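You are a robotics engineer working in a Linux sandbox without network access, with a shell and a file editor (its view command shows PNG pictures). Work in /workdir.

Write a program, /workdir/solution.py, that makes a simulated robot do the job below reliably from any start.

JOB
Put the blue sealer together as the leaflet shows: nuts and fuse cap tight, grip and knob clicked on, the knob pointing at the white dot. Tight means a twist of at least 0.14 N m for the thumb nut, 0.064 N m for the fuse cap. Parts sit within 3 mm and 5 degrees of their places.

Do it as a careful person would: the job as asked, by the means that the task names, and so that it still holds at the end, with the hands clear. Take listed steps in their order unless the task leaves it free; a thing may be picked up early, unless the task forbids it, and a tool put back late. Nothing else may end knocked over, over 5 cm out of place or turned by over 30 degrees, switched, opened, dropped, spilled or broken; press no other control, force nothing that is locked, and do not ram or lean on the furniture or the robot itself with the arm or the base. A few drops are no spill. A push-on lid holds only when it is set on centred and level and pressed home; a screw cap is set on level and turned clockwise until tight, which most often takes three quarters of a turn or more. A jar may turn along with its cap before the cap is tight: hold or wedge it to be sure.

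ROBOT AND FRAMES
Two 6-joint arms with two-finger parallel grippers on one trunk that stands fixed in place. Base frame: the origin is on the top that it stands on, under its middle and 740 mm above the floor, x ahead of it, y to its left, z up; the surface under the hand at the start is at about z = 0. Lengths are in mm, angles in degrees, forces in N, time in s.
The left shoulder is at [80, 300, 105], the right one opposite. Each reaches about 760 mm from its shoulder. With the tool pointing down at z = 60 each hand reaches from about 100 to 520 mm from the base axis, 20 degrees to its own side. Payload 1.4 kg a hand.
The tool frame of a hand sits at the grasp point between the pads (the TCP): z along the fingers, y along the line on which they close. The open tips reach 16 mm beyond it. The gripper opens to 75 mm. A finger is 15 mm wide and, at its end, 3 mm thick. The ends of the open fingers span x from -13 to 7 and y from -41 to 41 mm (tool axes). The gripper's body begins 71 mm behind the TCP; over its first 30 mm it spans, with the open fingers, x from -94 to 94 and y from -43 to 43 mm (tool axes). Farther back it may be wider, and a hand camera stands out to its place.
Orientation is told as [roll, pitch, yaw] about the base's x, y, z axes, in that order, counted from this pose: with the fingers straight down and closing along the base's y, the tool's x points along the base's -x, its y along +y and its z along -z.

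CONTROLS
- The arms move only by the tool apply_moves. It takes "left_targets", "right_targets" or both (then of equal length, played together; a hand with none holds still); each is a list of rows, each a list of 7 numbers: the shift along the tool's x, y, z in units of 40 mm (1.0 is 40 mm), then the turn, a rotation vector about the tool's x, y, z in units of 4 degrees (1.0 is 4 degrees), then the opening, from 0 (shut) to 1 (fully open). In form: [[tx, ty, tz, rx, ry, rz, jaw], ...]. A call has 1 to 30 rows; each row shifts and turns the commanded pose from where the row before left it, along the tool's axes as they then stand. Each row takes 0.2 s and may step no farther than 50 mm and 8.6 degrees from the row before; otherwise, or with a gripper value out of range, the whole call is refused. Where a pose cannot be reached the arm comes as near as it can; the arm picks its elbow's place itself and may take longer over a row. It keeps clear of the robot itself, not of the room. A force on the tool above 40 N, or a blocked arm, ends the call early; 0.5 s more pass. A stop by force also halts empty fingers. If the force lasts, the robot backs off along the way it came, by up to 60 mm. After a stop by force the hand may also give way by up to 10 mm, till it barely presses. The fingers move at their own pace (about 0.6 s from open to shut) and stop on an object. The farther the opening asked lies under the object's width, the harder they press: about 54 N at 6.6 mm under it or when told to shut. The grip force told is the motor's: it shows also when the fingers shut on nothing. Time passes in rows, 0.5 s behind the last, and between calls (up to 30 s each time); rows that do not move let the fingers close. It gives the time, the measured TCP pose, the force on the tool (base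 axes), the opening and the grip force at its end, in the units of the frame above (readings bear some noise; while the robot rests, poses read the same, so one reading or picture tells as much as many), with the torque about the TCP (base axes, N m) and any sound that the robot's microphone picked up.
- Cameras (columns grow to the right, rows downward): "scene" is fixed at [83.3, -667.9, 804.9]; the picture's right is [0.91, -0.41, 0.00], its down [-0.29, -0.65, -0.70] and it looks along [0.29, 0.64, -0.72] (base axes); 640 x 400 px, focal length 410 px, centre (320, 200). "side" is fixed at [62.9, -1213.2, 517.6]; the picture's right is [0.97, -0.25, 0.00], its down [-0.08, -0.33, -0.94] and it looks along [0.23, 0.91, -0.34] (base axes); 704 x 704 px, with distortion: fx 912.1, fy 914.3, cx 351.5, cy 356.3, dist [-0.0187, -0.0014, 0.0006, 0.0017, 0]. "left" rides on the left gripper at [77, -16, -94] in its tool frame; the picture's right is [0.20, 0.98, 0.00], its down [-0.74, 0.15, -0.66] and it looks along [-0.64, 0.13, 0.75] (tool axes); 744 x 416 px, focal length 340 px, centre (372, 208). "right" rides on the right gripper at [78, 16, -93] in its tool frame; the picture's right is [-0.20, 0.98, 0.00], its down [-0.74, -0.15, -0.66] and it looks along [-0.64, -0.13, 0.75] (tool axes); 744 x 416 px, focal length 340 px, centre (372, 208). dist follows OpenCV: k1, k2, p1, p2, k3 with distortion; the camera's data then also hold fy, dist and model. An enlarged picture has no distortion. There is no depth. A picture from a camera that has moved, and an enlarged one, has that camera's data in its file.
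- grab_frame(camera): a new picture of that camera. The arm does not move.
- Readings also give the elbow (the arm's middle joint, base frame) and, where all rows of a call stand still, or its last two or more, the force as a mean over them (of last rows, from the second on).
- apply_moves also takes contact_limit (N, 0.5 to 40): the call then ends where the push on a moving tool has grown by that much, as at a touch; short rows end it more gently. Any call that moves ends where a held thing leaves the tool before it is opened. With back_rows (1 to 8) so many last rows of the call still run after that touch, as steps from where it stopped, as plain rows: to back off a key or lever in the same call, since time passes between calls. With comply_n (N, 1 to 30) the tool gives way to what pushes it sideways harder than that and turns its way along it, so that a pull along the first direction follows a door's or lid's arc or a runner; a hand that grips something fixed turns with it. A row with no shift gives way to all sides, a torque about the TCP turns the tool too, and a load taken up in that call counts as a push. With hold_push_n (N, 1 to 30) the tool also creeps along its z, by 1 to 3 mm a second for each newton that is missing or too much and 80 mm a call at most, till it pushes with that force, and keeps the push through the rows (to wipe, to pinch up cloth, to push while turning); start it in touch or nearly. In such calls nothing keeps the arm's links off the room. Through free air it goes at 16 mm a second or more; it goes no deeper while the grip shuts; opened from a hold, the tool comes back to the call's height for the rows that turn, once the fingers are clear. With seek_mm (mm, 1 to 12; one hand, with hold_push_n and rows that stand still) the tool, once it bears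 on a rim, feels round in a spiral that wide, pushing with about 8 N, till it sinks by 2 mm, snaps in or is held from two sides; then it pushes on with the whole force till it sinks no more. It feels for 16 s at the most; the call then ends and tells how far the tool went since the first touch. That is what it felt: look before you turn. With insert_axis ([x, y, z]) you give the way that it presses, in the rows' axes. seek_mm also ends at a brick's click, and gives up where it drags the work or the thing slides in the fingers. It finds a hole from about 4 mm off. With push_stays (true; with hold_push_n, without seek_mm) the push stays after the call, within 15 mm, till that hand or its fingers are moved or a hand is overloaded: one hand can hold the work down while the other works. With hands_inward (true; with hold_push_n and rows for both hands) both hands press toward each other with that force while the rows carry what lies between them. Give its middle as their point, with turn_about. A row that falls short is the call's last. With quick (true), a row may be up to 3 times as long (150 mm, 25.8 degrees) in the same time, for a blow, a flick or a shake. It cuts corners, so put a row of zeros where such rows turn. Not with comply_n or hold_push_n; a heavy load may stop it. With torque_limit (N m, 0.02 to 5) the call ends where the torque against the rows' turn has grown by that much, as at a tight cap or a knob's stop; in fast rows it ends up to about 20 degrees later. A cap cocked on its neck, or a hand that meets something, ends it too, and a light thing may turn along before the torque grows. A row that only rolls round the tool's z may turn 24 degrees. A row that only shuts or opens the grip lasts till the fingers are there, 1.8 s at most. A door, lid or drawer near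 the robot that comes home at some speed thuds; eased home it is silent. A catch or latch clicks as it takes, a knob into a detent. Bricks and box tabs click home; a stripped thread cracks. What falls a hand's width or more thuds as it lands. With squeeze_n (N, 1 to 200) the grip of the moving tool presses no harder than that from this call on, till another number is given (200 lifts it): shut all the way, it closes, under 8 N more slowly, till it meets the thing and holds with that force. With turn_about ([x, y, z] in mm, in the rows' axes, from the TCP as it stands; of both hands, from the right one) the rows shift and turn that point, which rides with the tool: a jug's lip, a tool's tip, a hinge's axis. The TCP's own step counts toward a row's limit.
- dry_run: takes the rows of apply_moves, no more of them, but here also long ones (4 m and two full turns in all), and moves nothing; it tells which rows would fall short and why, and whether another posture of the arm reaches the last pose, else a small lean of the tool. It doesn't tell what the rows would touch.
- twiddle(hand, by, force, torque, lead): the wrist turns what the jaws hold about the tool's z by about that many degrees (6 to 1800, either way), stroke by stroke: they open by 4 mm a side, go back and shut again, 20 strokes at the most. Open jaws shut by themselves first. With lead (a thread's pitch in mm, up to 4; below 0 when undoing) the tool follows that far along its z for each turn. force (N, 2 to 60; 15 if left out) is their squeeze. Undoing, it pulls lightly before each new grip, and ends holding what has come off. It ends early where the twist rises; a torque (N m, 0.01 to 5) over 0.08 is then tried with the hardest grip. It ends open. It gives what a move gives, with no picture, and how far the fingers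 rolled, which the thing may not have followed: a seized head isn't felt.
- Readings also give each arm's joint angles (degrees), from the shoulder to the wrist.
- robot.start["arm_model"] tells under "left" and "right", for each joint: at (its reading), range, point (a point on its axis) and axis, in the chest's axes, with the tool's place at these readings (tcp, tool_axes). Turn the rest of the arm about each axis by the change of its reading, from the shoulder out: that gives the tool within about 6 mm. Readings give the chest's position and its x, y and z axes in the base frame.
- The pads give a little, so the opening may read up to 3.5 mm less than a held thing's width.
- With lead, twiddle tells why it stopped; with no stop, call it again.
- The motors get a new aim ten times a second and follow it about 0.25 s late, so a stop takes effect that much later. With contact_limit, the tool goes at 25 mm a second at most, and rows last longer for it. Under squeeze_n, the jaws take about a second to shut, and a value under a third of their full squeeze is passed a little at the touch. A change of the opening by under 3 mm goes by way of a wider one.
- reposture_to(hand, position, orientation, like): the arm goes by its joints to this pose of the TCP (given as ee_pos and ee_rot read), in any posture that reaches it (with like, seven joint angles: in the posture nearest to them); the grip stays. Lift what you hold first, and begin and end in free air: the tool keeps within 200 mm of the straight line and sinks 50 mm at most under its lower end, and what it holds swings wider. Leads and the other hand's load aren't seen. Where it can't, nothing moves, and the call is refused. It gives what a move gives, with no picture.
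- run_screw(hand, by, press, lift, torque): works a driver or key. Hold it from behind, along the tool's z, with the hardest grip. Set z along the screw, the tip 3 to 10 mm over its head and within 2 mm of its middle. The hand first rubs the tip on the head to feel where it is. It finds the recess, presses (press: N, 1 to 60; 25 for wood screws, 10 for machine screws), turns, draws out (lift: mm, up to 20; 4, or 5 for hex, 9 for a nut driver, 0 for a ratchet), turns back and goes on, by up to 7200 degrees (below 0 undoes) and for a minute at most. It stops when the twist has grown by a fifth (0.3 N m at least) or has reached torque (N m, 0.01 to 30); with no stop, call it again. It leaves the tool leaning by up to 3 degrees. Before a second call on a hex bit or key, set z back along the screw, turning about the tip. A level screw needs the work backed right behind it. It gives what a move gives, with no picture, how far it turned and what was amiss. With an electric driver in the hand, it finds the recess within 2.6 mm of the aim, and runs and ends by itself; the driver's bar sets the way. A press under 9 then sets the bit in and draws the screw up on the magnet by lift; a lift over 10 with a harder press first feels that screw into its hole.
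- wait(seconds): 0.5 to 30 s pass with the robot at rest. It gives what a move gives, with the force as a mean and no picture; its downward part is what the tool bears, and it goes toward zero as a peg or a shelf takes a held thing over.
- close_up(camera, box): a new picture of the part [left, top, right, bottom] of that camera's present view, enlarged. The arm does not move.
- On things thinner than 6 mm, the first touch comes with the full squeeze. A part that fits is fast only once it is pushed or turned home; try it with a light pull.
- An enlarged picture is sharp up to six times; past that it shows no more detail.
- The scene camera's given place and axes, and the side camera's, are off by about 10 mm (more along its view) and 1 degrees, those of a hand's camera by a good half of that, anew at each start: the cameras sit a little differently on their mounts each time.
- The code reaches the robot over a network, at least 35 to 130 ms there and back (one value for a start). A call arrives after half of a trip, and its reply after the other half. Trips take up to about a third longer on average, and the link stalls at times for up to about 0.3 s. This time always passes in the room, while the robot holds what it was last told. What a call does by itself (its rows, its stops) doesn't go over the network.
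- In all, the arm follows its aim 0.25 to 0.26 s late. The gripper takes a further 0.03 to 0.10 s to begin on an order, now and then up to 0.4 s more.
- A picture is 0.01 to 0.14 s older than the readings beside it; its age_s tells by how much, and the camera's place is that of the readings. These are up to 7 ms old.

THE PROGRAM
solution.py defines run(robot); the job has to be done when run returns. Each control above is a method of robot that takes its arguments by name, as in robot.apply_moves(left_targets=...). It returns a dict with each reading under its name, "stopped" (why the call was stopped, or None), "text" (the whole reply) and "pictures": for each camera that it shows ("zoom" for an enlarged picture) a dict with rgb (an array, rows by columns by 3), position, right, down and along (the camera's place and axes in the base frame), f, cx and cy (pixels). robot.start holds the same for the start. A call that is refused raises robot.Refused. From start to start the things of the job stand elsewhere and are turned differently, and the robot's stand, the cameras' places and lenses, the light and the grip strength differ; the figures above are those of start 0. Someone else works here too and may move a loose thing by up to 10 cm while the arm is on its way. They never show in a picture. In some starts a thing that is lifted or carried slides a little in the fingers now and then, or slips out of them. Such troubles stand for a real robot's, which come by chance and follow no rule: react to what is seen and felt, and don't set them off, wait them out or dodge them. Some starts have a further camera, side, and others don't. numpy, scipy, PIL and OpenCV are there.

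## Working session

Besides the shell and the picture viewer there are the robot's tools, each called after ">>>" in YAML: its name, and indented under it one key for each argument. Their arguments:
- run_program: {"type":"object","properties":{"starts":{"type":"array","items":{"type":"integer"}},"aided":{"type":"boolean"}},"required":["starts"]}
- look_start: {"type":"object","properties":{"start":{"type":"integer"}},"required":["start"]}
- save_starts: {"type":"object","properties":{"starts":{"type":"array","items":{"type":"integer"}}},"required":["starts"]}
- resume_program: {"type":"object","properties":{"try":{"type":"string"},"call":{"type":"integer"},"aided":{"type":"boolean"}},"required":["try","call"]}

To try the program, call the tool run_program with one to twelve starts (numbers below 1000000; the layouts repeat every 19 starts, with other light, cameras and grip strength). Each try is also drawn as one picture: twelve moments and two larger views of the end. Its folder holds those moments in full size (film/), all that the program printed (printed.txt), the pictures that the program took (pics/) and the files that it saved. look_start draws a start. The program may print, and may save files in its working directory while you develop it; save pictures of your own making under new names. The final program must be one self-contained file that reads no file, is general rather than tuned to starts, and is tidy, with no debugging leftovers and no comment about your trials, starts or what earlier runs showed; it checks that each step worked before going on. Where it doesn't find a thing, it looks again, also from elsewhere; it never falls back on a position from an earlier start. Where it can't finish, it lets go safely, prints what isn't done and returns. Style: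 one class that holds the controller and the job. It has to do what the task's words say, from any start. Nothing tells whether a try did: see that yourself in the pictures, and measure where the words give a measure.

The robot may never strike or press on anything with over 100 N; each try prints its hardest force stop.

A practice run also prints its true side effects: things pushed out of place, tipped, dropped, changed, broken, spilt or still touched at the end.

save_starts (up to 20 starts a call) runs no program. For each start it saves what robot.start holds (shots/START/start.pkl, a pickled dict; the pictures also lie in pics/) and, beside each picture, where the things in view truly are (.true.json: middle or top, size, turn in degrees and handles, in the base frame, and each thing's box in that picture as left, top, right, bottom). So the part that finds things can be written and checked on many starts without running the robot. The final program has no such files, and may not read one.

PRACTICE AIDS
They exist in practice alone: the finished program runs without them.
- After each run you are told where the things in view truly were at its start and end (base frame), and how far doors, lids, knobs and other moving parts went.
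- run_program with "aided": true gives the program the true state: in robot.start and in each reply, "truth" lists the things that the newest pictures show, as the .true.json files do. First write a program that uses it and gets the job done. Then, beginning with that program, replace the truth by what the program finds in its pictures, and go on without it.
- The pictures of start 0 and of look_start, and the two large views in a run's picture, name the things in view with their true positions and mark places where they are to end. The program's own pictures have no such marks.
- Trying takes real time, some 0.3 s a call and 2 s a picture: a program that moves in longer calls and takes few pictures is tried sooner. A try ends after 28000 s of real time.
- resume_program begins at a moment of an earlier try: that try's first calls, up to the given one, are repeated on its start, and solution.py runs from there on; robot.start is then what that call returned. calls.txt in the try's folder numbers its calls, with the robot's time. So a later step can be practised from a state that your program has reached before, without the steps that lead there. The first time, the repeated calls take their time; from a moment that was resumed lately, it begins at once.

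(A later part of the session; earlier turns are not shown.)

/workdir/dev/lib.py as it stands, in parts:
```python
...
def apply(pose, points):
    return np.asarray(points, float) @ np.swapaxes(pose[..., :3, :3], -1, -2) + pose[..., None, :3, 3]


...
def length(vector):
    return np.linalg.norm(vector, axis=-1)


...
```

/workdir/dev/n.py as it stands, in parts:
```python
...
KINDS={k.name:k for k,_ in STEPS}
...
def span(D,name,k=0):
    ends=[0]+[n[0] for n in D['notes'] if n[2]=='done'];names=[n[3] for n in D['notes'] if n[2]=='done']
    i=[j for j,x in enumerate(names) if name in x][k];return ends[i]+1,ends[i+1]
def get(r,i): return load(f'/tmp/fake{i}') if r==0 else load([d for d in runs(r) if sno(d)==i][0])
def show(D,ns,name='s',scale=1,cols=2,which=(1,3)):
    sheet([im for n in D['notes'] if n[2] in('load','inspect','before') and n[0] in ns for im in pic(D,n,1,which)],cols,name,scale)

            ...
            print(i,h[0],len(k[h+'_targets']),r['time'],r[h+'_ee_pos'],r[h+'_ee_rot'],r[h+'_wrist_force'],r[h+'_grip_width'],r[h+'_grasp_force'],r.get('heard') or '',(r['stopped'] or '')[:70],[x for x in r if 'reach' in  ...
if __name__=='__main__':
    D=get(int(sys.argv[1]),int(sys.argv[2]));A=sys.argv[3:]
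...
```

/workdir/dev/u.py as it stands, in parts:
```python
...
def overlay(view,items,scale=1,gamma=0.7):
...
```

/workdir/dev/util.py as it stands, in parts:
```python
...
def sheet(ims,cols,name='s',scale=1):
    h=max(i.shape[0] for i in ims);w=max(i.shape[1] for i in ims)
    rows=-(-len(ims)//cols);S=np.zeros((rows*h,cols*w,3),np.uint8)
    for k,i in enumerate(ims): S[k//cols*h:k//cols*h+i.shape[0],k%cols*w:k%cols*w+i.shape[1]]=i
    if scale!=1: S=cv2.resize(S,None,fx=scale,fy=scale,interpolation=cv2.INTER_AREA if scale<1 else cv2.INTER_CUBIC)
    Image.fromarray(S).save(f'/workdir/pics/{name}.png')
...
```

View /workdir/pics/s.png

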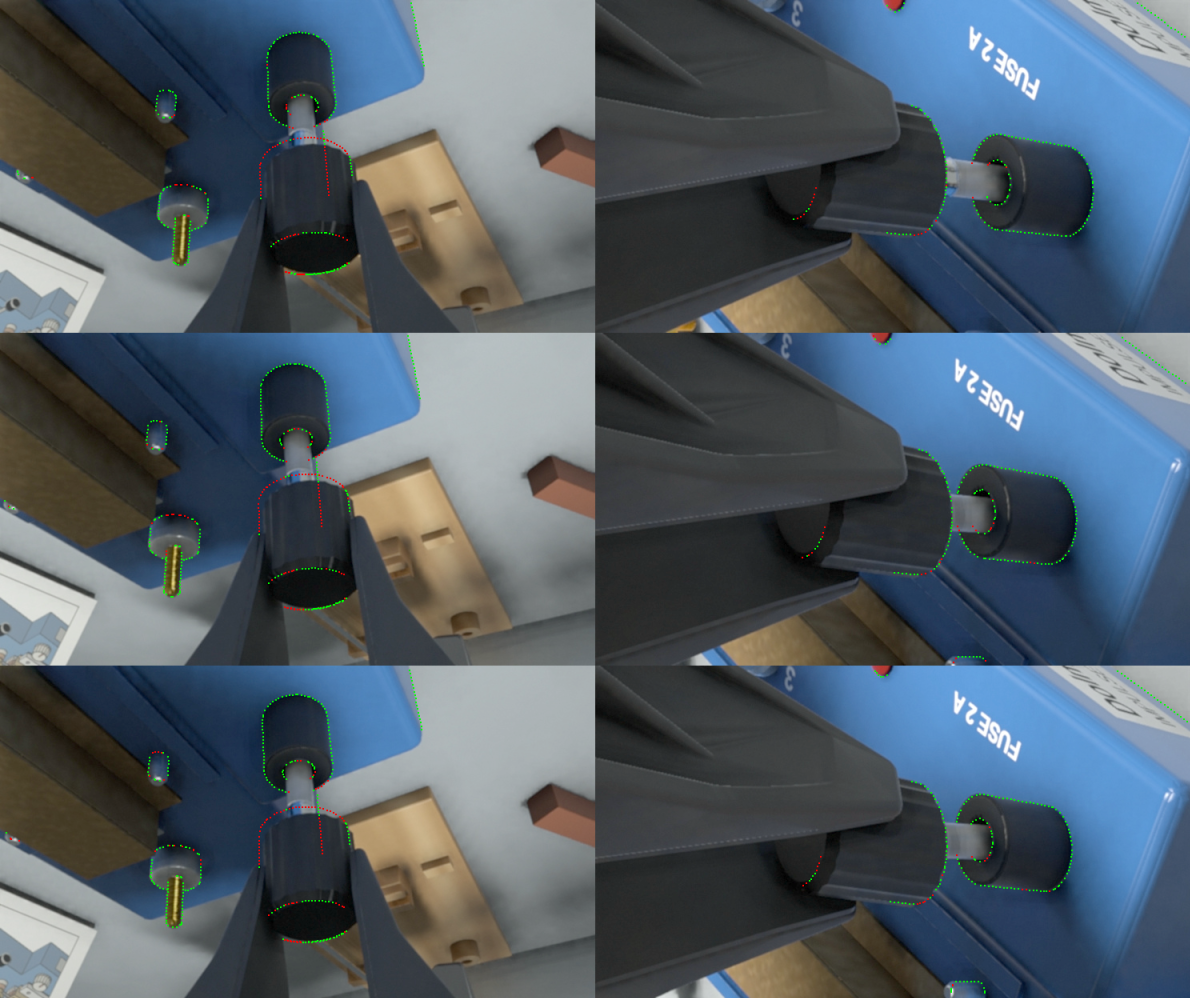

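```bash
cd /workdir/dev; export OMP_NUM_THREADS=1; for s in 5 16 3; do echo == $s; python n.py 21 $s pin | cut -c1-150 | grep -v "arr\|table\|before" | awk '/load/{printf "%s %s %s ",$1,$6,$(NF-1) $NF;next}{print}' | head -44; done
```

```text
== 5
308 377 examined hinge pin [0.72] [139.4 246.6   5.9] [-0.1 -0.   1. ]
308 377 plan hinge pin left 6.42 True False 0.94 False
320 403 gripped hinge pin 16.4 [-0.9 -0.5 -0.3  0.1 -0.2 -0.2]
328 0.78 [0.77,0.35]     miss [56.2 17.2] [-56.1   2.2  16.6   0.6   1.8   1.2]
335 0.78 [0.69,0.56]     miss [51.2  2.1] [-51.2  -1.3  -0.    0.1  -1.4  -0.4]
341 0.8 [0.73,0.42]     miss [54.2  1.3] [-54.2   0.5   1.    0.1   0.5  -0.1]
346 0.75 [0.31,0.55]     miss [48.7  2.8] [-48.7   1.2  -2.2   0.4   0.6  -0.7]
352 0.8 [0.5,0.44]     miss [49.8  4.2] [-49.8   0.7  -2.1   0.1   2.3   0.4]
358 0.82 [0.47,0.46]     miss [43.5  0.9] [-43.5  -0.7   0.   -0.2  -0.3  -0.2]
363 0.81 [0.64,0.27]     miss [36.   1.1] [-36.   -0.6   0.6   0.1   1.6   0. ]
368 0.79 [0.61,0.17]     miss [26.2  0.5] [-26.2  -0.4   0.2  -0.1   0.5   0. ]
373 0.65 [0.42,0.11]     miss [14.6  0.6] [-14.6   0.4  -0.   -0.2   0.5  -0.9]
378 0.39 [0.11,0.05]     miss [6.1 0.7] [-6.1 -0.5 -0.2 -0.3  0.2 -0.1]
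383 0.31 [0.04,0.09]     miss [3.2 0.9] [-3.2 -0.4 -0.1 -0.   0.5 -0.3]
392 470 inspect hinge pin 0.36 [-1.2 -1.5  0.2 -0.  -0.7  0.2] [0.14, 0.29]
392 470 done hinge pin True
== 16
454 590 examined hinge pin [0.74] [220.8 653.7   9.9] [-0.1  0.   1. ]
454 590 plan hinge pin left 7.78 False False 0.97 True
461 601 gripped hinge pin 14.8 [ 0.6  0.8 -0.2  0.1  0.3  0. ]
470 615 examined hinge pin [0.75] [293.1 405.4   7. ] [-0.1  0.3  1. ]
470 615 plan hinge pin left 3.53 True False 0.97 False
481 634 gripped hinge pin 16.6 [ 0.1  0.4 -0.   0.1  0.1 -0.1]
489 0.82 [0.44,0.57]     miss [56.3 18.8] [-56.2  -2.   18.6  -0.2   0.7  -1.2]
495 0.85 [0.65,0.53]     miss [53.5  1.2] [-53.5  -0.8   0.2   0.2  -0.5  -0.3]
500 0.86 [0.57,0.6]     miss [52.4  1. ] [-52.4   0.7  -0.6   0.    0.    0. ]
505 0.85 [0.58,0.48]     miss [48.8  3.6] [-48.8   1.4  -2.4   0.2   1.1   0.1]
511 0.87 [0.52,0.56]     miss [47.2  1.1] [-47.2  -0.2  -0.1  -0.5   1.    0.1]
517 0.86 [0.57,0.45]     miss [41.4  0.6] [-41.4  -0.4  -0.5   0.    0.2   0.3]
522 0.84 [0.69,0.32]     miss [34.1  1.1] [-34.1  -1.    0.1  -0.3   0.7   0.3]
527 0.79 [0.62,0.25]     miss [25.8  0.9] [-25.8  -0.8  -0.   -0.1   0.6   0.1]
532 0.56 [0.38,-0.02]     miss [15.4  1. ] [-15.4  -0.6   0.1  -0.2   0.4  -0.5]
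537 0.48 [0.11,0.08]     miss [5.7 1.3] [-5.7 -0.7 -0.2 -0.2 -1.4  0. ]
542 0.47 [0.04,0.09]     miss [2.4 1. ] [-2.4 -0.8  0.2 -0.3 -0.3 -0.2]
551 698 inspect hinge pin 0.42 [-1.7 -0.8 -0.2 -0.  -0.5  0.6] [0.12, 0.43]
551 698 done hinge pin True
== 3
334 394 examined hinge pin [0.63] [532.  648.4   5.7] [-0.1 -0.   1. ]
334 394 plan hinge pin left 5.82 True False 0.84 False
347 417 gripped hinge pin 16.7 [-1.1  1.7 -0.1  0.   0.1 -0.2]
355 0.8 [0.61,0.73]     miss [36.4 29.1] [-36.1   3.4  23.6  -0.6  -5.8   2. ]
360 0.55 [0.43,0.49]     miss [21.  25.5] [-19.5  -0.7  14.1   0.2 -12.9   4.7]
365 0.44 [0.35,0.14]     miss [18.4 12.4] [-18.4   1.7  10.7  -0.3  -1.8  -0.2]
371 0.37 [0.07,0.09]     miss [8.7 4.6] [-8.7  0.4  3.6 -0.4 -0.7  1.5]
376 0.38 [0.31,0.09]     miss [8.6 3.8] [-8.6  0.7  3.3  0.3  1.7  0.9]
382 0.43 [0.28,0.05]     miss [3.5 5.6] [-3.5 -0.1  5.3 -0.5  1.2  0.3]
387 0.38 [0.22,0.04]     miss [4.1 4.4] [-4.  -0.6  4.1  0.   0.9  0.7]
394 0.38 [0.26,0.26]     miss [51.9  1. ] [-51.9  -0.4  -0.4   0.2   0.6   0.3]
399 0.38 [0.21,0.27]     miss [44.6  1.1] [-44.6   0.8  -0.4  -0.2   0.2   0.1]
404 0.38 [0.23,0.11]     miss [34.4  3.3] [-34.4   1.8  -2.3   0.3   0.1   0.5]
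409 0.46 [0.39,0.13]     miss [30.6  5. ] [-30.4   2.1  -3.6  -0.1  -4.8   1.8]
415 0.47 [0.47,0.04]     miss [30.8  4.3] [-30.8   0.9   3.4  -0.5  -1.    0.1]
421 0.5 [0.47,0.03]     miss [26.3  2.1] [-26.3  -1.6   0.6  -0.2  -0.1   1.7]
426 0.4 [0.44,0.01]     miss [19.   0.7] [-19.    0.    0.7  -0.4   0.1   0.1]
431 0.38 [0.4,0.01]     miss [18.8  2.7] [-18.8   1.1   2.   -0.2   1.4  -0.3]
437 0.4 [0.42,0.13]     miss [52.4  2.3] [-52.4   1.8   0.4  -0.3   0.3  -1.8]
442 0.45 [0.29,0.09]     miss [51.3  6.9] [-51.3  -0.4   6.6  -0.2  -0.3   0.2]
447 0.42 [0.32,0.07]     miss [52.3  0.4] [-52.3   0.2  -0.    0.1  -0.2  -0.7]
452 0.42 [0.27,0.04]     miss [43.4  2.2] [-43.4   0.2  -1.4   0.    0.9  -0. ]
457 0.4 [0.42,0.02]     miss [31.6  2.6] [-31.6   0.4  -1.6   0.2   0.8   0.7]
462 0.5 [0.42,0.01]     miss [26.9  4.6] [-26.9   0.7  -3.8  -0.1  -3.2   0.4]
468 0.4 [0.32,0.02]     miss [21.5  1.9] [-21.5   1.8   0.3  -0.1   0.2   0.1]
473 0.39 [0.36,0.02]     miss [19.4  2.1] [-19.4   1.4   1.4   0.1   0.7  -0. ]
479 0.45 [0.43,0.02]     miss [16.9  3.2] [-16.9   0.    2.5  -0.1  -0.6   1.1]
484 0.35 [0.32,0.02]     miss [17.9  3.9] [-17.8   1.    3.3  -0.3   1.7  -0. ]
485 556 setback Setback('the hinge pin does not go in')
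494 574 examined hinge pin [0.04] [294.6 195.3   6.6] [-0.1 -0.   1. ]
502 589 guess hinge pin
502 589 examined hinge pin [0.63] [316.7 194.7   7.8] [-0.  -0.1  1. ]
502 589 plan hinge pin left 4.99 True False 0.95 False
513 609 gripped hinge pin 16.4 [-0.2  0.9  0.1  0.   0.1 -0.2]
521 0.87 [0.79,0.42]     miss [53.9 12.8] [-53.7   1.5  11.8  -0.1   4.    1.7]
527 0.81 [0.72,0.54]     miss [54.1  2.2] [-54.1  -1.4  -0.3   0.2   0.7  -0.8]
532 0.9 [0.79,0.48]     miss [52.   0.9] [-52.   -0.4  -0.2  -0.    0.6   0.8]
537 0.84 [0.76,0.48]     miss [49.   4.1] [-49.    1.2  -3.1   0.    1.1  -1. ]
543 0.92 [0.75,0.44]     miss [43.9  0.5] [-43.9   0.    0.3  -0.    0.4   0.5]
548 0.84 [0.69,0.31]     miss [35.6  1. ] [-35.6  -0.4  -0.   -0.   -0.5  -0.5]
553 0.75 [0.61,0.23]     miss [26.7  1.6] [-26.7  -0.6   0.6  -0.4  -0.3  -0.9]
558 0.65 [0.57,0.16]     miss [17.9  1.4] [-17.9  -0.5   0.8  -0.3   0.1  -0.8]
563 0.49 [0.19,0.07]     miss [11.8  1.4] [-11.8  -0.7   1.   -0.1   0.4   0.5]
568 0.43 [0.23,0.1]     miss [11.5  2. ] [-11.4  -0.3   1.4   0.    2.6  -1.1]
```

```bash
cd /workdir/dev; export OMP_NUM_THREADS=1; python - <<'E'
from n import *
D=get(21,16)
def tr(D,n,name):
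    for k in range(n-1,max(n-12,0),-1):
        t=[t for t in D['log'][k][2].get('truth') or [] if name in t['name']]
        if t: return t
print(tr(D,551,'pin'),tr(D,551,'sealer base'),tr(D,551,'pressure'))
show(D,[542,551],scale=.8)
E
```

```text
[{'name': 'hinge pin', 'centre': [430.0, 189.0, 78.0], 'size': [18.0, 64.0, 18.0], 'yaw': -90.0, 'tilt': 3, 'foot_top_z': [67.0, 88.0]}] [{'name': 'sealer base', 'centre': [414.0, 314.0, 45.0], 'size': [290.0, 128.0, 90.0], 'yaw': -90.0, 'tilt': 0, 'foot_top_z': [0.0, 90.0]}] [{'name': 'pressure arm', 'centre': [439.0, 321.0, 90.0], 'size': [286.0, 28.0, 46.0], 'yaw': -90.0, 'tilt': 0, 'foot_top_z': [67.0, 113.0]}]
```

View /workdir/pics/s.png

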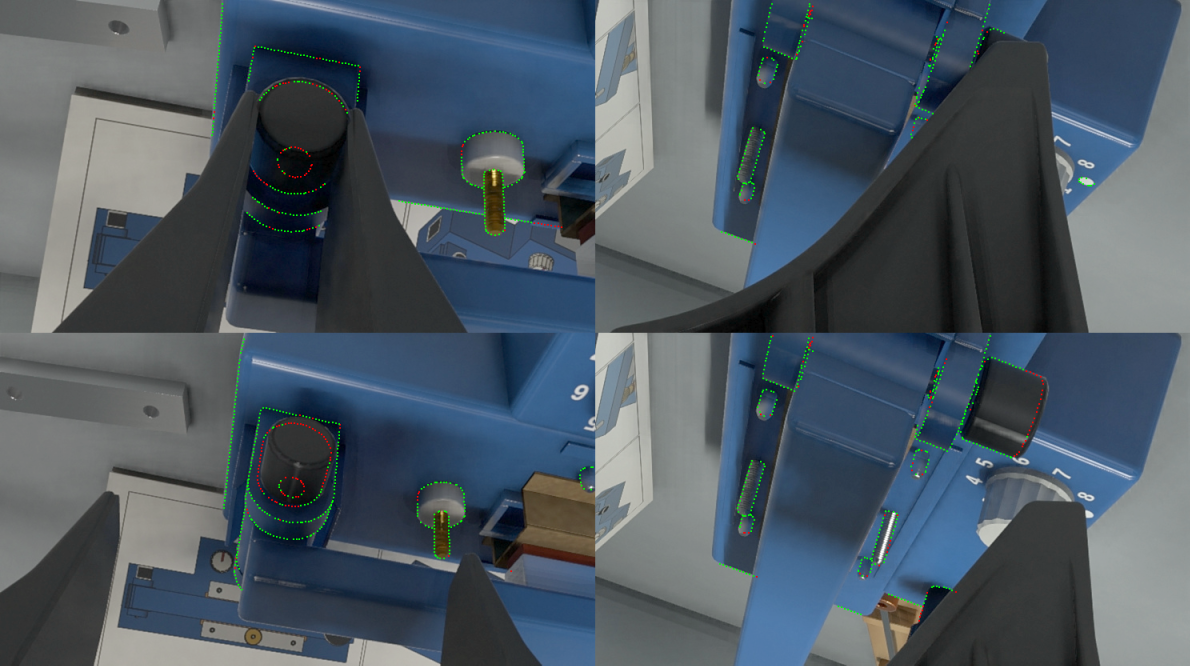

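```bash
cd /workdir/dev; export OMP_NUM_THREADS=1; cat > r.py <<'E'
from n import *
np.set_printoptions(precision=1)
def tr(D,n,name,near=None,back=14):
    out=[]
    for k in range(n-1,max(n-back,0),-1):
        out+=[t for t in D['log'][k][2].get('truth') or [] if name==t['name']]
        if out and (near is None or min(length(np.subtract(t['centre'],near)) for t in out)<30): break
    if not out: return None
    t=out[0] if near is None else min(out,key=lambda t:length(np.subtract(t['centre'],near)))
    return t
def ts(t): return '-' if t is None else f"T{np.int32(t['centre']).tolist()} y{t['yaw']:.0f} t{t['tilt']}"
def story(D,a,b):
    cands=[]
    for n in D['notes']:
        if not a<=n[0]<=b: continue
        k=n[2]
        if k in KINDS: cands.append(n);continue
        if cands: print(cands[0][0],' cand',*[f"{np.int32(c[3]).tolist()}{c[4]:.2f}{'x' if c[5]<=-3 else ''}" for c in cands[:3]]);cands=[]
        if k=='examined': print(n[0],round(n[1]),'exam',np.round(n[4],2).tolist(),n[7],n[8],ts(tr(D,n[0],n[3],n[7])))
        elif k=='before': m=apply(n[7],KINDS[n[3]].middle)[0];print(n[0],' before',round(n[4],2),m,ts(tr(D,n[0],n[3],m)))
        elif k=='gripped': print(n[0],' gripped',n[4],n[5][:3])
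        elif k=='plan': print(n[0],' plan',n[4],round(n[5],1),'final' if n[6] else 'aside','PASS' if n[7] else '',round(np.degrees(np.arccos(min(n[8],1)))),'rough' if n[9] else '')
        elif k=='table' and n[3] is not None: print(n[0],' table',round(n[3],1),round(n[4],1))
        elif k=='inspect': print(n[0],' inspect',round(n[4],2),n[5])
        elif k=='passing': print(n[0],' passing',round(n[4],2),n[5])
        elif k in('setback','dropped','done'): print(n[0],round(n[1]),k.upper(),*n[3:])
if __name__=='__main__':
    D=get(int(sys.argv[1]),int(sys.argv[2]))
    for nm in sys.argv[3:]:
        nm,_,k=nm.partition(':');a,b=span(D,nm,int(k or 0));d=[n[0] for n in D['notes'] if a<=n[0]<=b and n[2] in('dropped','setback')];story(D,d[0] if d else a,b)
E
echo 8; python r.py 21 8 bar element nut cover | cut -c1-140; echo 13; python r.py 21 13 fuse knob cap | cut -c1-140
```

```text
8
21 30 DROPPED insulating bar t [316.9 393.   91.3]
22 31 SETBACK Setback('the insulating bar slipped out of the left hand')
26  cand [276, 386, 0]0.77 [272, 392, 24]0.67 [420, 277, 63]0.50
30 44 exam [0.39] [275.6 387.    7. ] [0. 0. 1.] T[275, 388, 7] y116 t90
30  plan left 2.7 final  0 
32  before 0.71 [275.4 386.5   7.6] T[275, 388, 7] y116 t90
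36  table 0.1 0.6
40  gripped 12.9 [ 0.7 -0.8  0.8]
104  inspect 0.97 [ 0.4 -0.2 -0.2 -0.3  0.   0. ]
104 114 DONE insulating bar True
117 136 DROPPED heating element t [436.8 414.3 105.5]
118 136 SETBACK Setback('the heating element slipped out of the left hand')
122  cand [558, 479, 7]0.36 [459, 343, 63]0.36x [429, 251, 57]0.35
130 166 exam [0.17] [430.3 479.1   7.9] [0. 1. 0.] T[440, 419, 34] y-110 t18
134  cand [444, 414, 7]0.42 [320, 402, 32]0.33 [498, 583, 0]0.30x
142 198 exam [0.34] [421.7 515.    7.9] [0. 1. 0.] T[440, 419, 34] y-110 t18
146  cand [437, 413, 7]0.55 [322, 507, 8]0.44 [524, 523, 7]0.34
150 218 exam [0.4] [453.1 411.9   4. ] [ 0.  0. -1.] T[440, 419, 34] y-110 t18
150  plan left 14.9 aside PASS 10 rough
152  before 0.64 [451.2 416.9   4.7] T[440, 419, 34] y-110 t18
157  table 2.3 0.6
161  gripped 14.6 [ 0.2 -0.6  0.7]
169  passing 0.31 [-0.2  1.9  4.2 -0.4 -0.2 -2.4]
173  gripped 0.0 [1.5 2.8 0.3]
173 256 SETBACK Setback('the heating element was not caught')
187 286 exam [0.65] [318.4  58.3   4. ] [ 0.  0. -1.] T[318, 61, 4] y124 t0
187  plan right 10.7 final PASS 10 rough
189  before 0.63 [315.5  58.2   4.1] T[318, 61, 4] y124 t0
195  table -1.2 0.0
199  gripped 14.6 [-1.3 -0.4  0.1]
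207  passing 0.45 [15.6  7.3  3.8 -1.2  0.4 -0.4]
211  gripped 0.0 [ 1.2  2.1 -0.6]
211 324 SETBACK Setback('the heating element was not caught')
211 324 DONE heating element False
239 372 DROPPED thumb nut b [454.9 185.4 110.6]
240 373 SETBACK Setback('the thumb nut slipped out of the left hand')
244  cand [454, 186, 74]0.52 [448, 175, 50]0.52 [442, 173, 63]0.52
246 389 exam [0.87] [278.9  -0.8  11.7] [0. 0. 1.] T[278, -1, 9] y155 t0
246  plan left 1.1 final  10 
248  before 0.86 [279.7  -1.2  10.7] T[278, -1, 9] y155 t0
252  table 0.1 1.7
257  gripped 20.1 [-0.  -0.2  1.5]
286  inspect 0.81 [-0.  -0.   4.5 -0.2  0.2  1.4]
286 433 DONE thumb nut True
373  cand [357, 425, 0]0.37 [386, 425, 0]0.32 [354, 590, 0]0.32
373 576 SETBACK Setback('the strip cover was not found')
380  cand [220, 321, 0]0.32 [503, 550, 0]0.14 [325, -210, 0]0.11
399 636 exam [0.48] [523.7 561.   12.7] [ 0. -0.  1.] T[524, 559, 8] y116 t0
399  plan left 8.4 aside  15 rough
401  before 0.53 [525.3 559.   13. ] T[524, 559, 8] y116 t0
409  gripped 25.2 [ 0.3 -1.5 -1.7]
418 680 DONE strip cover None
13
74 82 DROPPED fuse t [248.5 287.9 112.8]
75 84 SETBACK Setback('the fuse slipped out of the left hand')
82  cand [437, 289, 52]0.87 [434, 176, 66]0.85 [362, 188, 67]0.81
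86 105 exam [0.62] [434.2 278.5  69. ] [-1.   0.   0.1] T[254, 304, 6] y120 t80
86  plan left 8.9 final  36 
88  before 0.36 [430.8 279.8  68.8] T[253, 304, 3] y142 t90
92  gripped 0.1 [1.1 0.1 2.8]
92 120 SETBACK Setback('the fuse was not caught')
93 121 SETBACK Setback('a pose is out of reach')
93 121 DONE fuse False
94 122 SETBACK Setback('a pose is out of reach')
97 129 exam [0.82] [ 472.5 -101.3   11.4] [ 0. -0.  1.] T[473, -101, 9] y-18 t0
97  plan right 2.2 final  20 
99  before 0.53 [ 472.7 -103.3   13.4] T[473, -101, 9] y-18 t0
104  gripped 24.5 [ 0.  -0.2  0.4]
108 147 DROPPED timer knob t [423.9 -60.5  75.7]
109 148 SETBACK Setback('the timer knob slipped out of the right hand')
116  cand [356, 7, 78]0.57 [294, -99, 16]0.50 [390, -22, 64]0.49
120 178 exam [0.33] [357.6   4.2  43.5] [-1.   0.   0.1] T[423, -48, 13] y6 t90
127  cand [422, -40, 14]0.75 [281, 207, 78]0.61 [379, 4, 64]0.55
132 216 exam [0.37] [413.4 -58.8  41.2] [-1. -0. -0.] T[423, -48, 13] y6 t90
132  plan right 14.4 aside PASS 18 rough
135  before 0.05 [410.3 -64.4  41.7] T[423, -48, 13] y6 t90
135 228 SETBACK Setback('the timer knob is not where it was')
139 238 exam [0.39] [418.1 -48.3  25.1] [-1.  -0.   0.1] T[423, -48, 13] y6 t90
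139  plan right 13.2 aside  55 rough
141  before 0.1 [421.  -44.   24.6] T[423, -48, 13] y6 t90
141 246 SETBACK Setback('the timer knob is not where it was')
141 246 DONE timer knob False
148 260 SETBACK Setback('the left arm was stopped: out of reach')
156 270 exam [0.9] [  97.3 -157.9   16.4] [-0.  0.  1.] T[95, -155, 11] y-24 t0
156  plan left 1.9 final  11 
158  before 0.82 [  94.4 -157.3   16. ] T[95, -155, 11] y-24 t0
163  gripped 18.4 [ 0.1 -0.3 -1. ]
167 287 DROPPED fuse cap t [218.3   9.8 102.4]
168 288 SETBACK Setback('the fuse cap slipped out of the left hand')
169 288 SETBACK Setback('a pose is out of reach')
169 288 DONE fuse cap False
```

```bash
cd /workdir/dev; export OMP_NUM_THREADS=1; echo 10; python r.py 21 10 nut knob cap pin grip | cut -c1-130; echo 15; python r.py 21 15 fuse knob cap arm | cut -c1-130
```

```text
10
21 34 DROPPED thumb nut t [306.  106.  109.7]
22 34 SETBACK Setback('the thumb nut slipped out of the left hand')
29  cand [254, 138, 11]0.53 [257, 124, 0]0.50x [247, 124, 11]0.47x
32 66 exam [0.86] [311.4  31.6  11.7] [ 0. -0.  1.] T[311, 33, 9] y88 t0
32  plan left 0.8 final  10 
34  before 0.82 [311.8  32.3  11. ] T[311, 33, 9] y88 t0
38  table 0.3 2.0
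42  gripped 20.5 [ 0.1 -0.4  0.9]
72  inspect 0.86 [ 0.   0.   4.5 -0.5 -0.2 -1.1]
72 109 DONE thumb nut True
142 194 DROPPED timer knob t [369.4 -24.2  91. ]
143 195 SETBACK Setback('the timer knob slipped out of the left hand')
150  cand [352, 160, 66]0.47 [366, -40, 14]0.46 [357, -28, 14]0.43
161 248 exam [0.42] [419.5  96.   61.2] [-1.  -0.   0.1] T[361, -35, 13] y32 t88
177  cand [398, 94, 64]0.55 [374, 94, 78]0.51 [403, 183, 80]0.49
182 307 exam [0.34] [413.5  92.9  54.2] [-1.  0.  0.] T[361, -35, 13] y32 t88
189  cand [349, 311, 78]0.54 [407, 283, 64]0.51x [349, 328, 64]0.51
194 342 exam [0.31] [385.8 296.3  45.3] [-1.  0.  0.] T[361, -35, 13] y32 t88
198  cand [520, 351, 14]0.55 [460, 86, 64]0.50 [344, 432, 22]0.49
202 369 exam [0.13] [531.9 365.   14.2] [-1.  0.  0.] T[361, -35, 13] y32 t88
206  cand [456, 423, 14]0.49 [410, 282, 78]0.46 [408, 278, 64]0.45
211 404 DONE timer knob None
227 432 DROPPED fuse cap t [284.   69.3 111.4]
228 433 SETBACK Setback('the fuse cap slipped out of the left hand')
235  cand [222, -14, 9]0.93 [211, -34, 9]0.90x [430, 342, 49]0.67
239 462 exam [0.75] [219.4 -25.8  10. ] [-1.  0.  0.] T[218, -25, 10] y150 t88
239  plan right 9.5 final PASS 10 rough
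241  before 0.69 [218.8 -27.3   7.3] T[218, -25, 10] y150 t88
245  table -0.6 -2.7
249  gripped 18.2 [-0.3 -0.7  0.4]
257  passing 0.16 [ -7.8   4.3 -10.4   0.5  -1.4  -0.1]
263  gripped 0.1 [ 0.4 -5.9 -0.8]
263 506 SETBACK Setback('the fuse cap was not caught')
276 534 exam [0.77] [276.4  -9.3  10. ] [-1.  0.  0.] T[276, -9, 10] y149 t90
276  plan left 8.7 final  40 
279  before 0.88 [277.5  -8.3  11. ] T[276, -9, 10] y149 t90
283  table 1.9 0.9
288  gripped 17.7 [ 0.2 -0.8  1.3]
331  inspect 0.56 [-0.6 -0.2  0.2 -0.2  0.1 -2. ]
331 599 DONE fuse cap True
407 720 DROPPED hinge pin b [369.8 101.3 165.2]
408 721 SETBACK Setback('the hinge pin slipped out of the left hand')
415  inspect 0.17 [-5.3 -2.4  0.4 -0.   0.1 -9.1]
423  cand [437, 94, 58]0.65 [299, 124, 33]0.62 [437, 98, 72]0.57
428 764 exam [0.32] [430.3 126.9  81.7] [-0. -0.  1.] T[269, 115, 7] y133 t64
432  cand [290, 122, 33]0.76 [514, 37, 33]0.53 [306, 128, 58]0.42
436 785 exam [0.54] [268.8 114.8   6.7] [-0.1  0.   1. ] T[269, 115, 7] y133 t64
436  plan left 9.3 aside  21 rough
438  before 0.63 [267.3 115.8   7.6] T[269, 115, 7] y133 t64
442  gripped 14.8 [1.  0.9 0.4]
453 825 exam [0.68] [237.1 244.5   6.7] [-0.1  0.   1. ] T[236, 242, 7] y-129 t28
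453  plan left 4.4 final  13 
455  before 0.74 [238.6 242.    6.2] T[236, 242, 7] y-129 t28
456 834 SETBACK Setback('the left arm was stopped: out of reach')
463 848 exam [0.77] [238.7 244.1   6.7] [-0.1  0.   1. ] T[236, 242, 7] y-129 t28
463  plan left 6.7 aside  7 rough
465  before 0.74 [235.9 243.7   7.7] T[236, 242, 7] y-129 t28
470  table 10.1 1.1
474  gripped 0.4 [-1.  -2.3 -0.2]
474 870 SETBACK Setback('the hinge pin was not caught')
474 870 DONE hinge pin False
496 913 SETBACK Setback('the palm grip slipped out of the left hand')
505  inspect 0.76 [ 1.5 -0.2  0.5 -0.1 -0.3  0.2]
513  cand [118, -1, 0]0.98 [117, 4, 26]0.54 [110, 4, 19]0.36x
518 960 exam [0.59] [118.6  -2.   13. ] [0. 0. 1.] T[118, 2, 13] y145 t0
518  plan left 1.0 final  10 
520  before 0.51 [117.8   0.9  12.8] T[118, 2, 13] y145 t0
524  table 3.3 -0.3
528  gripped 38.2 [ 0.1 -0.2 -0.4]
532 985 DROPPED palm grip t [167.9  55.6  86.8]
533 986 SETBACK Setback('the palm grip slipped out of the left hand')
539  inspect 0.79 [ 1.6 -0.5  0.6  0.3 -0.5 -0.1]
547  cand [241, -12, 25]0.81 [241, -12, 25]0.81 [238, -6, 0]0.73
551 1033 exam [0.63] [238.4 -12.6  13. ] [0. 0. 1.] T[239, -9, 13] y-22 t180
551  plan left 1.0 final  10 
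554  before 0.43 [236.4  -8.3  11.8] T[239, -9, 13] y-22 t180
558  table 1.6 -1.3
562  gripped 37.4 [-0.5 -0.4  0.3]
603 1102 DONE palm grip None
15
74 94 DROPPED fuse b [386.2 261.5 117.1]
75 95 SETBACK Setback('the fuse slipped out of the left hand')
79  cand [482, 251, 66]0.84 [471, 221, 66]0.75 [402, 170, 66]0.68
83 110 exam [0.42] [468.1 235.7  60.5] [-1.   0.  -0.1] T[385, 261, 66] y127 t0
94  cand [418, 170, 66]0.77 [443, 266, 66]0.72 [418, 178, 66]0.72
99 148 exam [0.52] [410.9 182.9  63.2] [-1. -0. -0.] T[385, 261, 66] y127 t0
99  plan right 12.6 final PASS 39 rough
101  before 0.63 [411.3 186.9  63.4] T[385, 261, 66] y127 t0
106  gripped 0.2 [ 0.  -0.5 -0.5]
106 159 SETBACK Setback('the fuse was not caught')
111  cand [456, 266, 66]0.69 [482, 230, 66]0.64 [483, 370, 52]0.63
115 177 exam [0.32] [452.4 240.1  60.7] [ 0.1 -0.1  1. ] T[385, 261, 66] y127 t0
119  cand [317, 407, 10]0.68 [469, 214, 66]0.66 [447, 198, 66]0.64
123 192 exam [0.49] [336.6 413.1   3. ] [-1.  0.  0.] T[385, 261, 66] y127 t0
136  cand [336, 454, 10]0.77x [493, 261, 66]0.76 [376, 467, 2]0.74
140 229 exam [0.58] [520.8 249.2  40.2] [-1.   0.   0.1] T[385, 261, 66] y127 t0
140  plan left 11.4 final  38 
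142  before 0.49 [524.7 244.2  40. ] T[385, 261, 66] y127 t0
147  gripped 0.0 [-0.9  0.5 -0.3]
147 239 SETBACK Setback('the fuse was not caught')
147 239 DONE fuse False
164 267 DROPPED timer knob b [370.5 172.9  95.9]
165 268 SETBACK Setback('the timer knob slipped out of the left hand')
172  inspect 0.2 [   0.5   -0.7   -0.1    0.6    1.8 -145.1]
177  cand [376, 163, 64]0.77 [368, 166, 78]0.74 [441, 242, 78]0.51
181 300 exam [0.46] [382.2 156.9  64.6] [-1.   0.   0.1] T[381, 156, 63] y-145 t88
181  plan left 16.0 aside PASS 33 rough
183  before 0.79 [380.8 155.8  64.7] T[381, 156, 63] y-145 t88
187  gripped 24.3 [ 0.7 -0.6  1.3]
195  passing 0.25 [-1.6 -5.2 -9.6 -0.4 -0.9  2. ]
200  gripped 0.1 [-0.4 -0.1 -1.3]
200 328 SETBACK Setback('the timer knob was not caught')
214 356 exam [0.57] [363.   12.4  14.2] [-1.  0.  0.] T[364, 12, 13] y-164 t88
214  plan right 14.6 aside PASS 0 rough
216  before 0.54 [364.5  10.6  13.7] T[364, 12, 13] y-164 t88
220  table 0.1 -0.5
224  gripped 24.2 [-0.6  0.5  0.7]
232  passing 0.27 [ -9.    0.1 -14.3   1.2   0.8   0.6]
238  gripped 0.0 [ 0.3 -1.4 -3.5]
238 400 SETBACK Setback('the timer knob was not caught')
238 400 DONE timer knob False
267 458 DROPPED fuse cap b [332.  284.7 130. ]
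268 459 SETBACK Setback('the fuse cap slipped out of the left hand')
272  cand [308, 265, 21]0.89 [309, 265, 0]0.82x [317, 275, 9]0.69x
277 493 exam [0.83] [309.9 265.9  11. ] [0. 0. 1.] T[310, 267, 11] y-125 t0
277  plan left 1.2 final  0 
280  before 0.62 [311.4 265.8   9.5] T[310, 267, 11] y-125 t0
285  table -0.1 -1.6
289  gripped 18.8 [-0.2 -0.2  1.2]
328  inspect 0.58 [-0.2 -0.2  2.2 -0.8  1.6  0.4]
328 550 DONE fuse cap True
342 579 DROPPED pressure arm b [429.9 226.  141.7]
343 580 SETBACK Setback('the pressure arm slipped out of the left hand')
350  inspect 0.26 [-10.   -2.7   5.2   0.   -0.8   0.4]
355  cand [474, 221, 13]0.43 [474, 229, 13]0.40 [476, 192, 14]0.40
363 631 exam [0.36] [497.2 246.   14. ] [ 0. -1.  0.] T[495, 245, 14] y-86 t90
374  cand [473, 283, 14]0.54 [473, 283, 14]0.52 [472, 274, 13]0.47
378 683 exam [0.32] [486.6 271.1  30.8] [ 0.  -1.   0.2] T[495, 258, 14] y-86 t90
382  cand [472, 254, 13]0.47 [486, 254, 78]0.46 [486, 253, 78]0.46
390 724 exam [0.28] [495.5 258.8  14. ] [ 0. -1.  0.] T[495, 258, 14] y-86 t90
394  cand [513, 229, 41]0.47 [472, 254, 14]0.42 [456, 213, 50]0.40
402 771 exam [0.44] [496.6 259.8  14. ] [ 0. -1.  0.] T[495, 258, 14] y-86 t90
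403 781 DONE pressure arm None
```

```bash
cd /workdir/dev; export OMP_NUM_THREADS=1; cat > g.py <<'E'
from r import *
def exams(run,starts):
    for i in starts:
        D=get(run,i);V={v.n:v for v in D['views']};G={n[0]:n for n in D['notes'] if n[2]=='guess'}
        for n in D['notes']:
            if n[2]=='examined' and n[0] in G: yield i,D,n,G[n[0]],[V[k] for k in n[5]],tr(D,n[0],n[3],n[7])
if __name__=='__main__':
    want={(13,132),(15,181),(15,214),(10,239),(10,551),(10,518),(15,390),(8,150)};ims=[]
    for i,D,n,g,V,t in exams(21,[8,10,13,15]):
        if (i,n[0]) in want: ims+=[overlay(v,[(KINDS[n[3]].bodies,n[6])]) for v in V];print(i,n[0],n[3])
    sheet(ims,4,'s',.55)
E
python g.py
```

```text
8 150 heating element
10 239 fuse cap
10 518 palm grip
10 551 palm grip
13 132 timer knob
15 181 timer knob
15 214 timer knob
15 390 pressure arm
```

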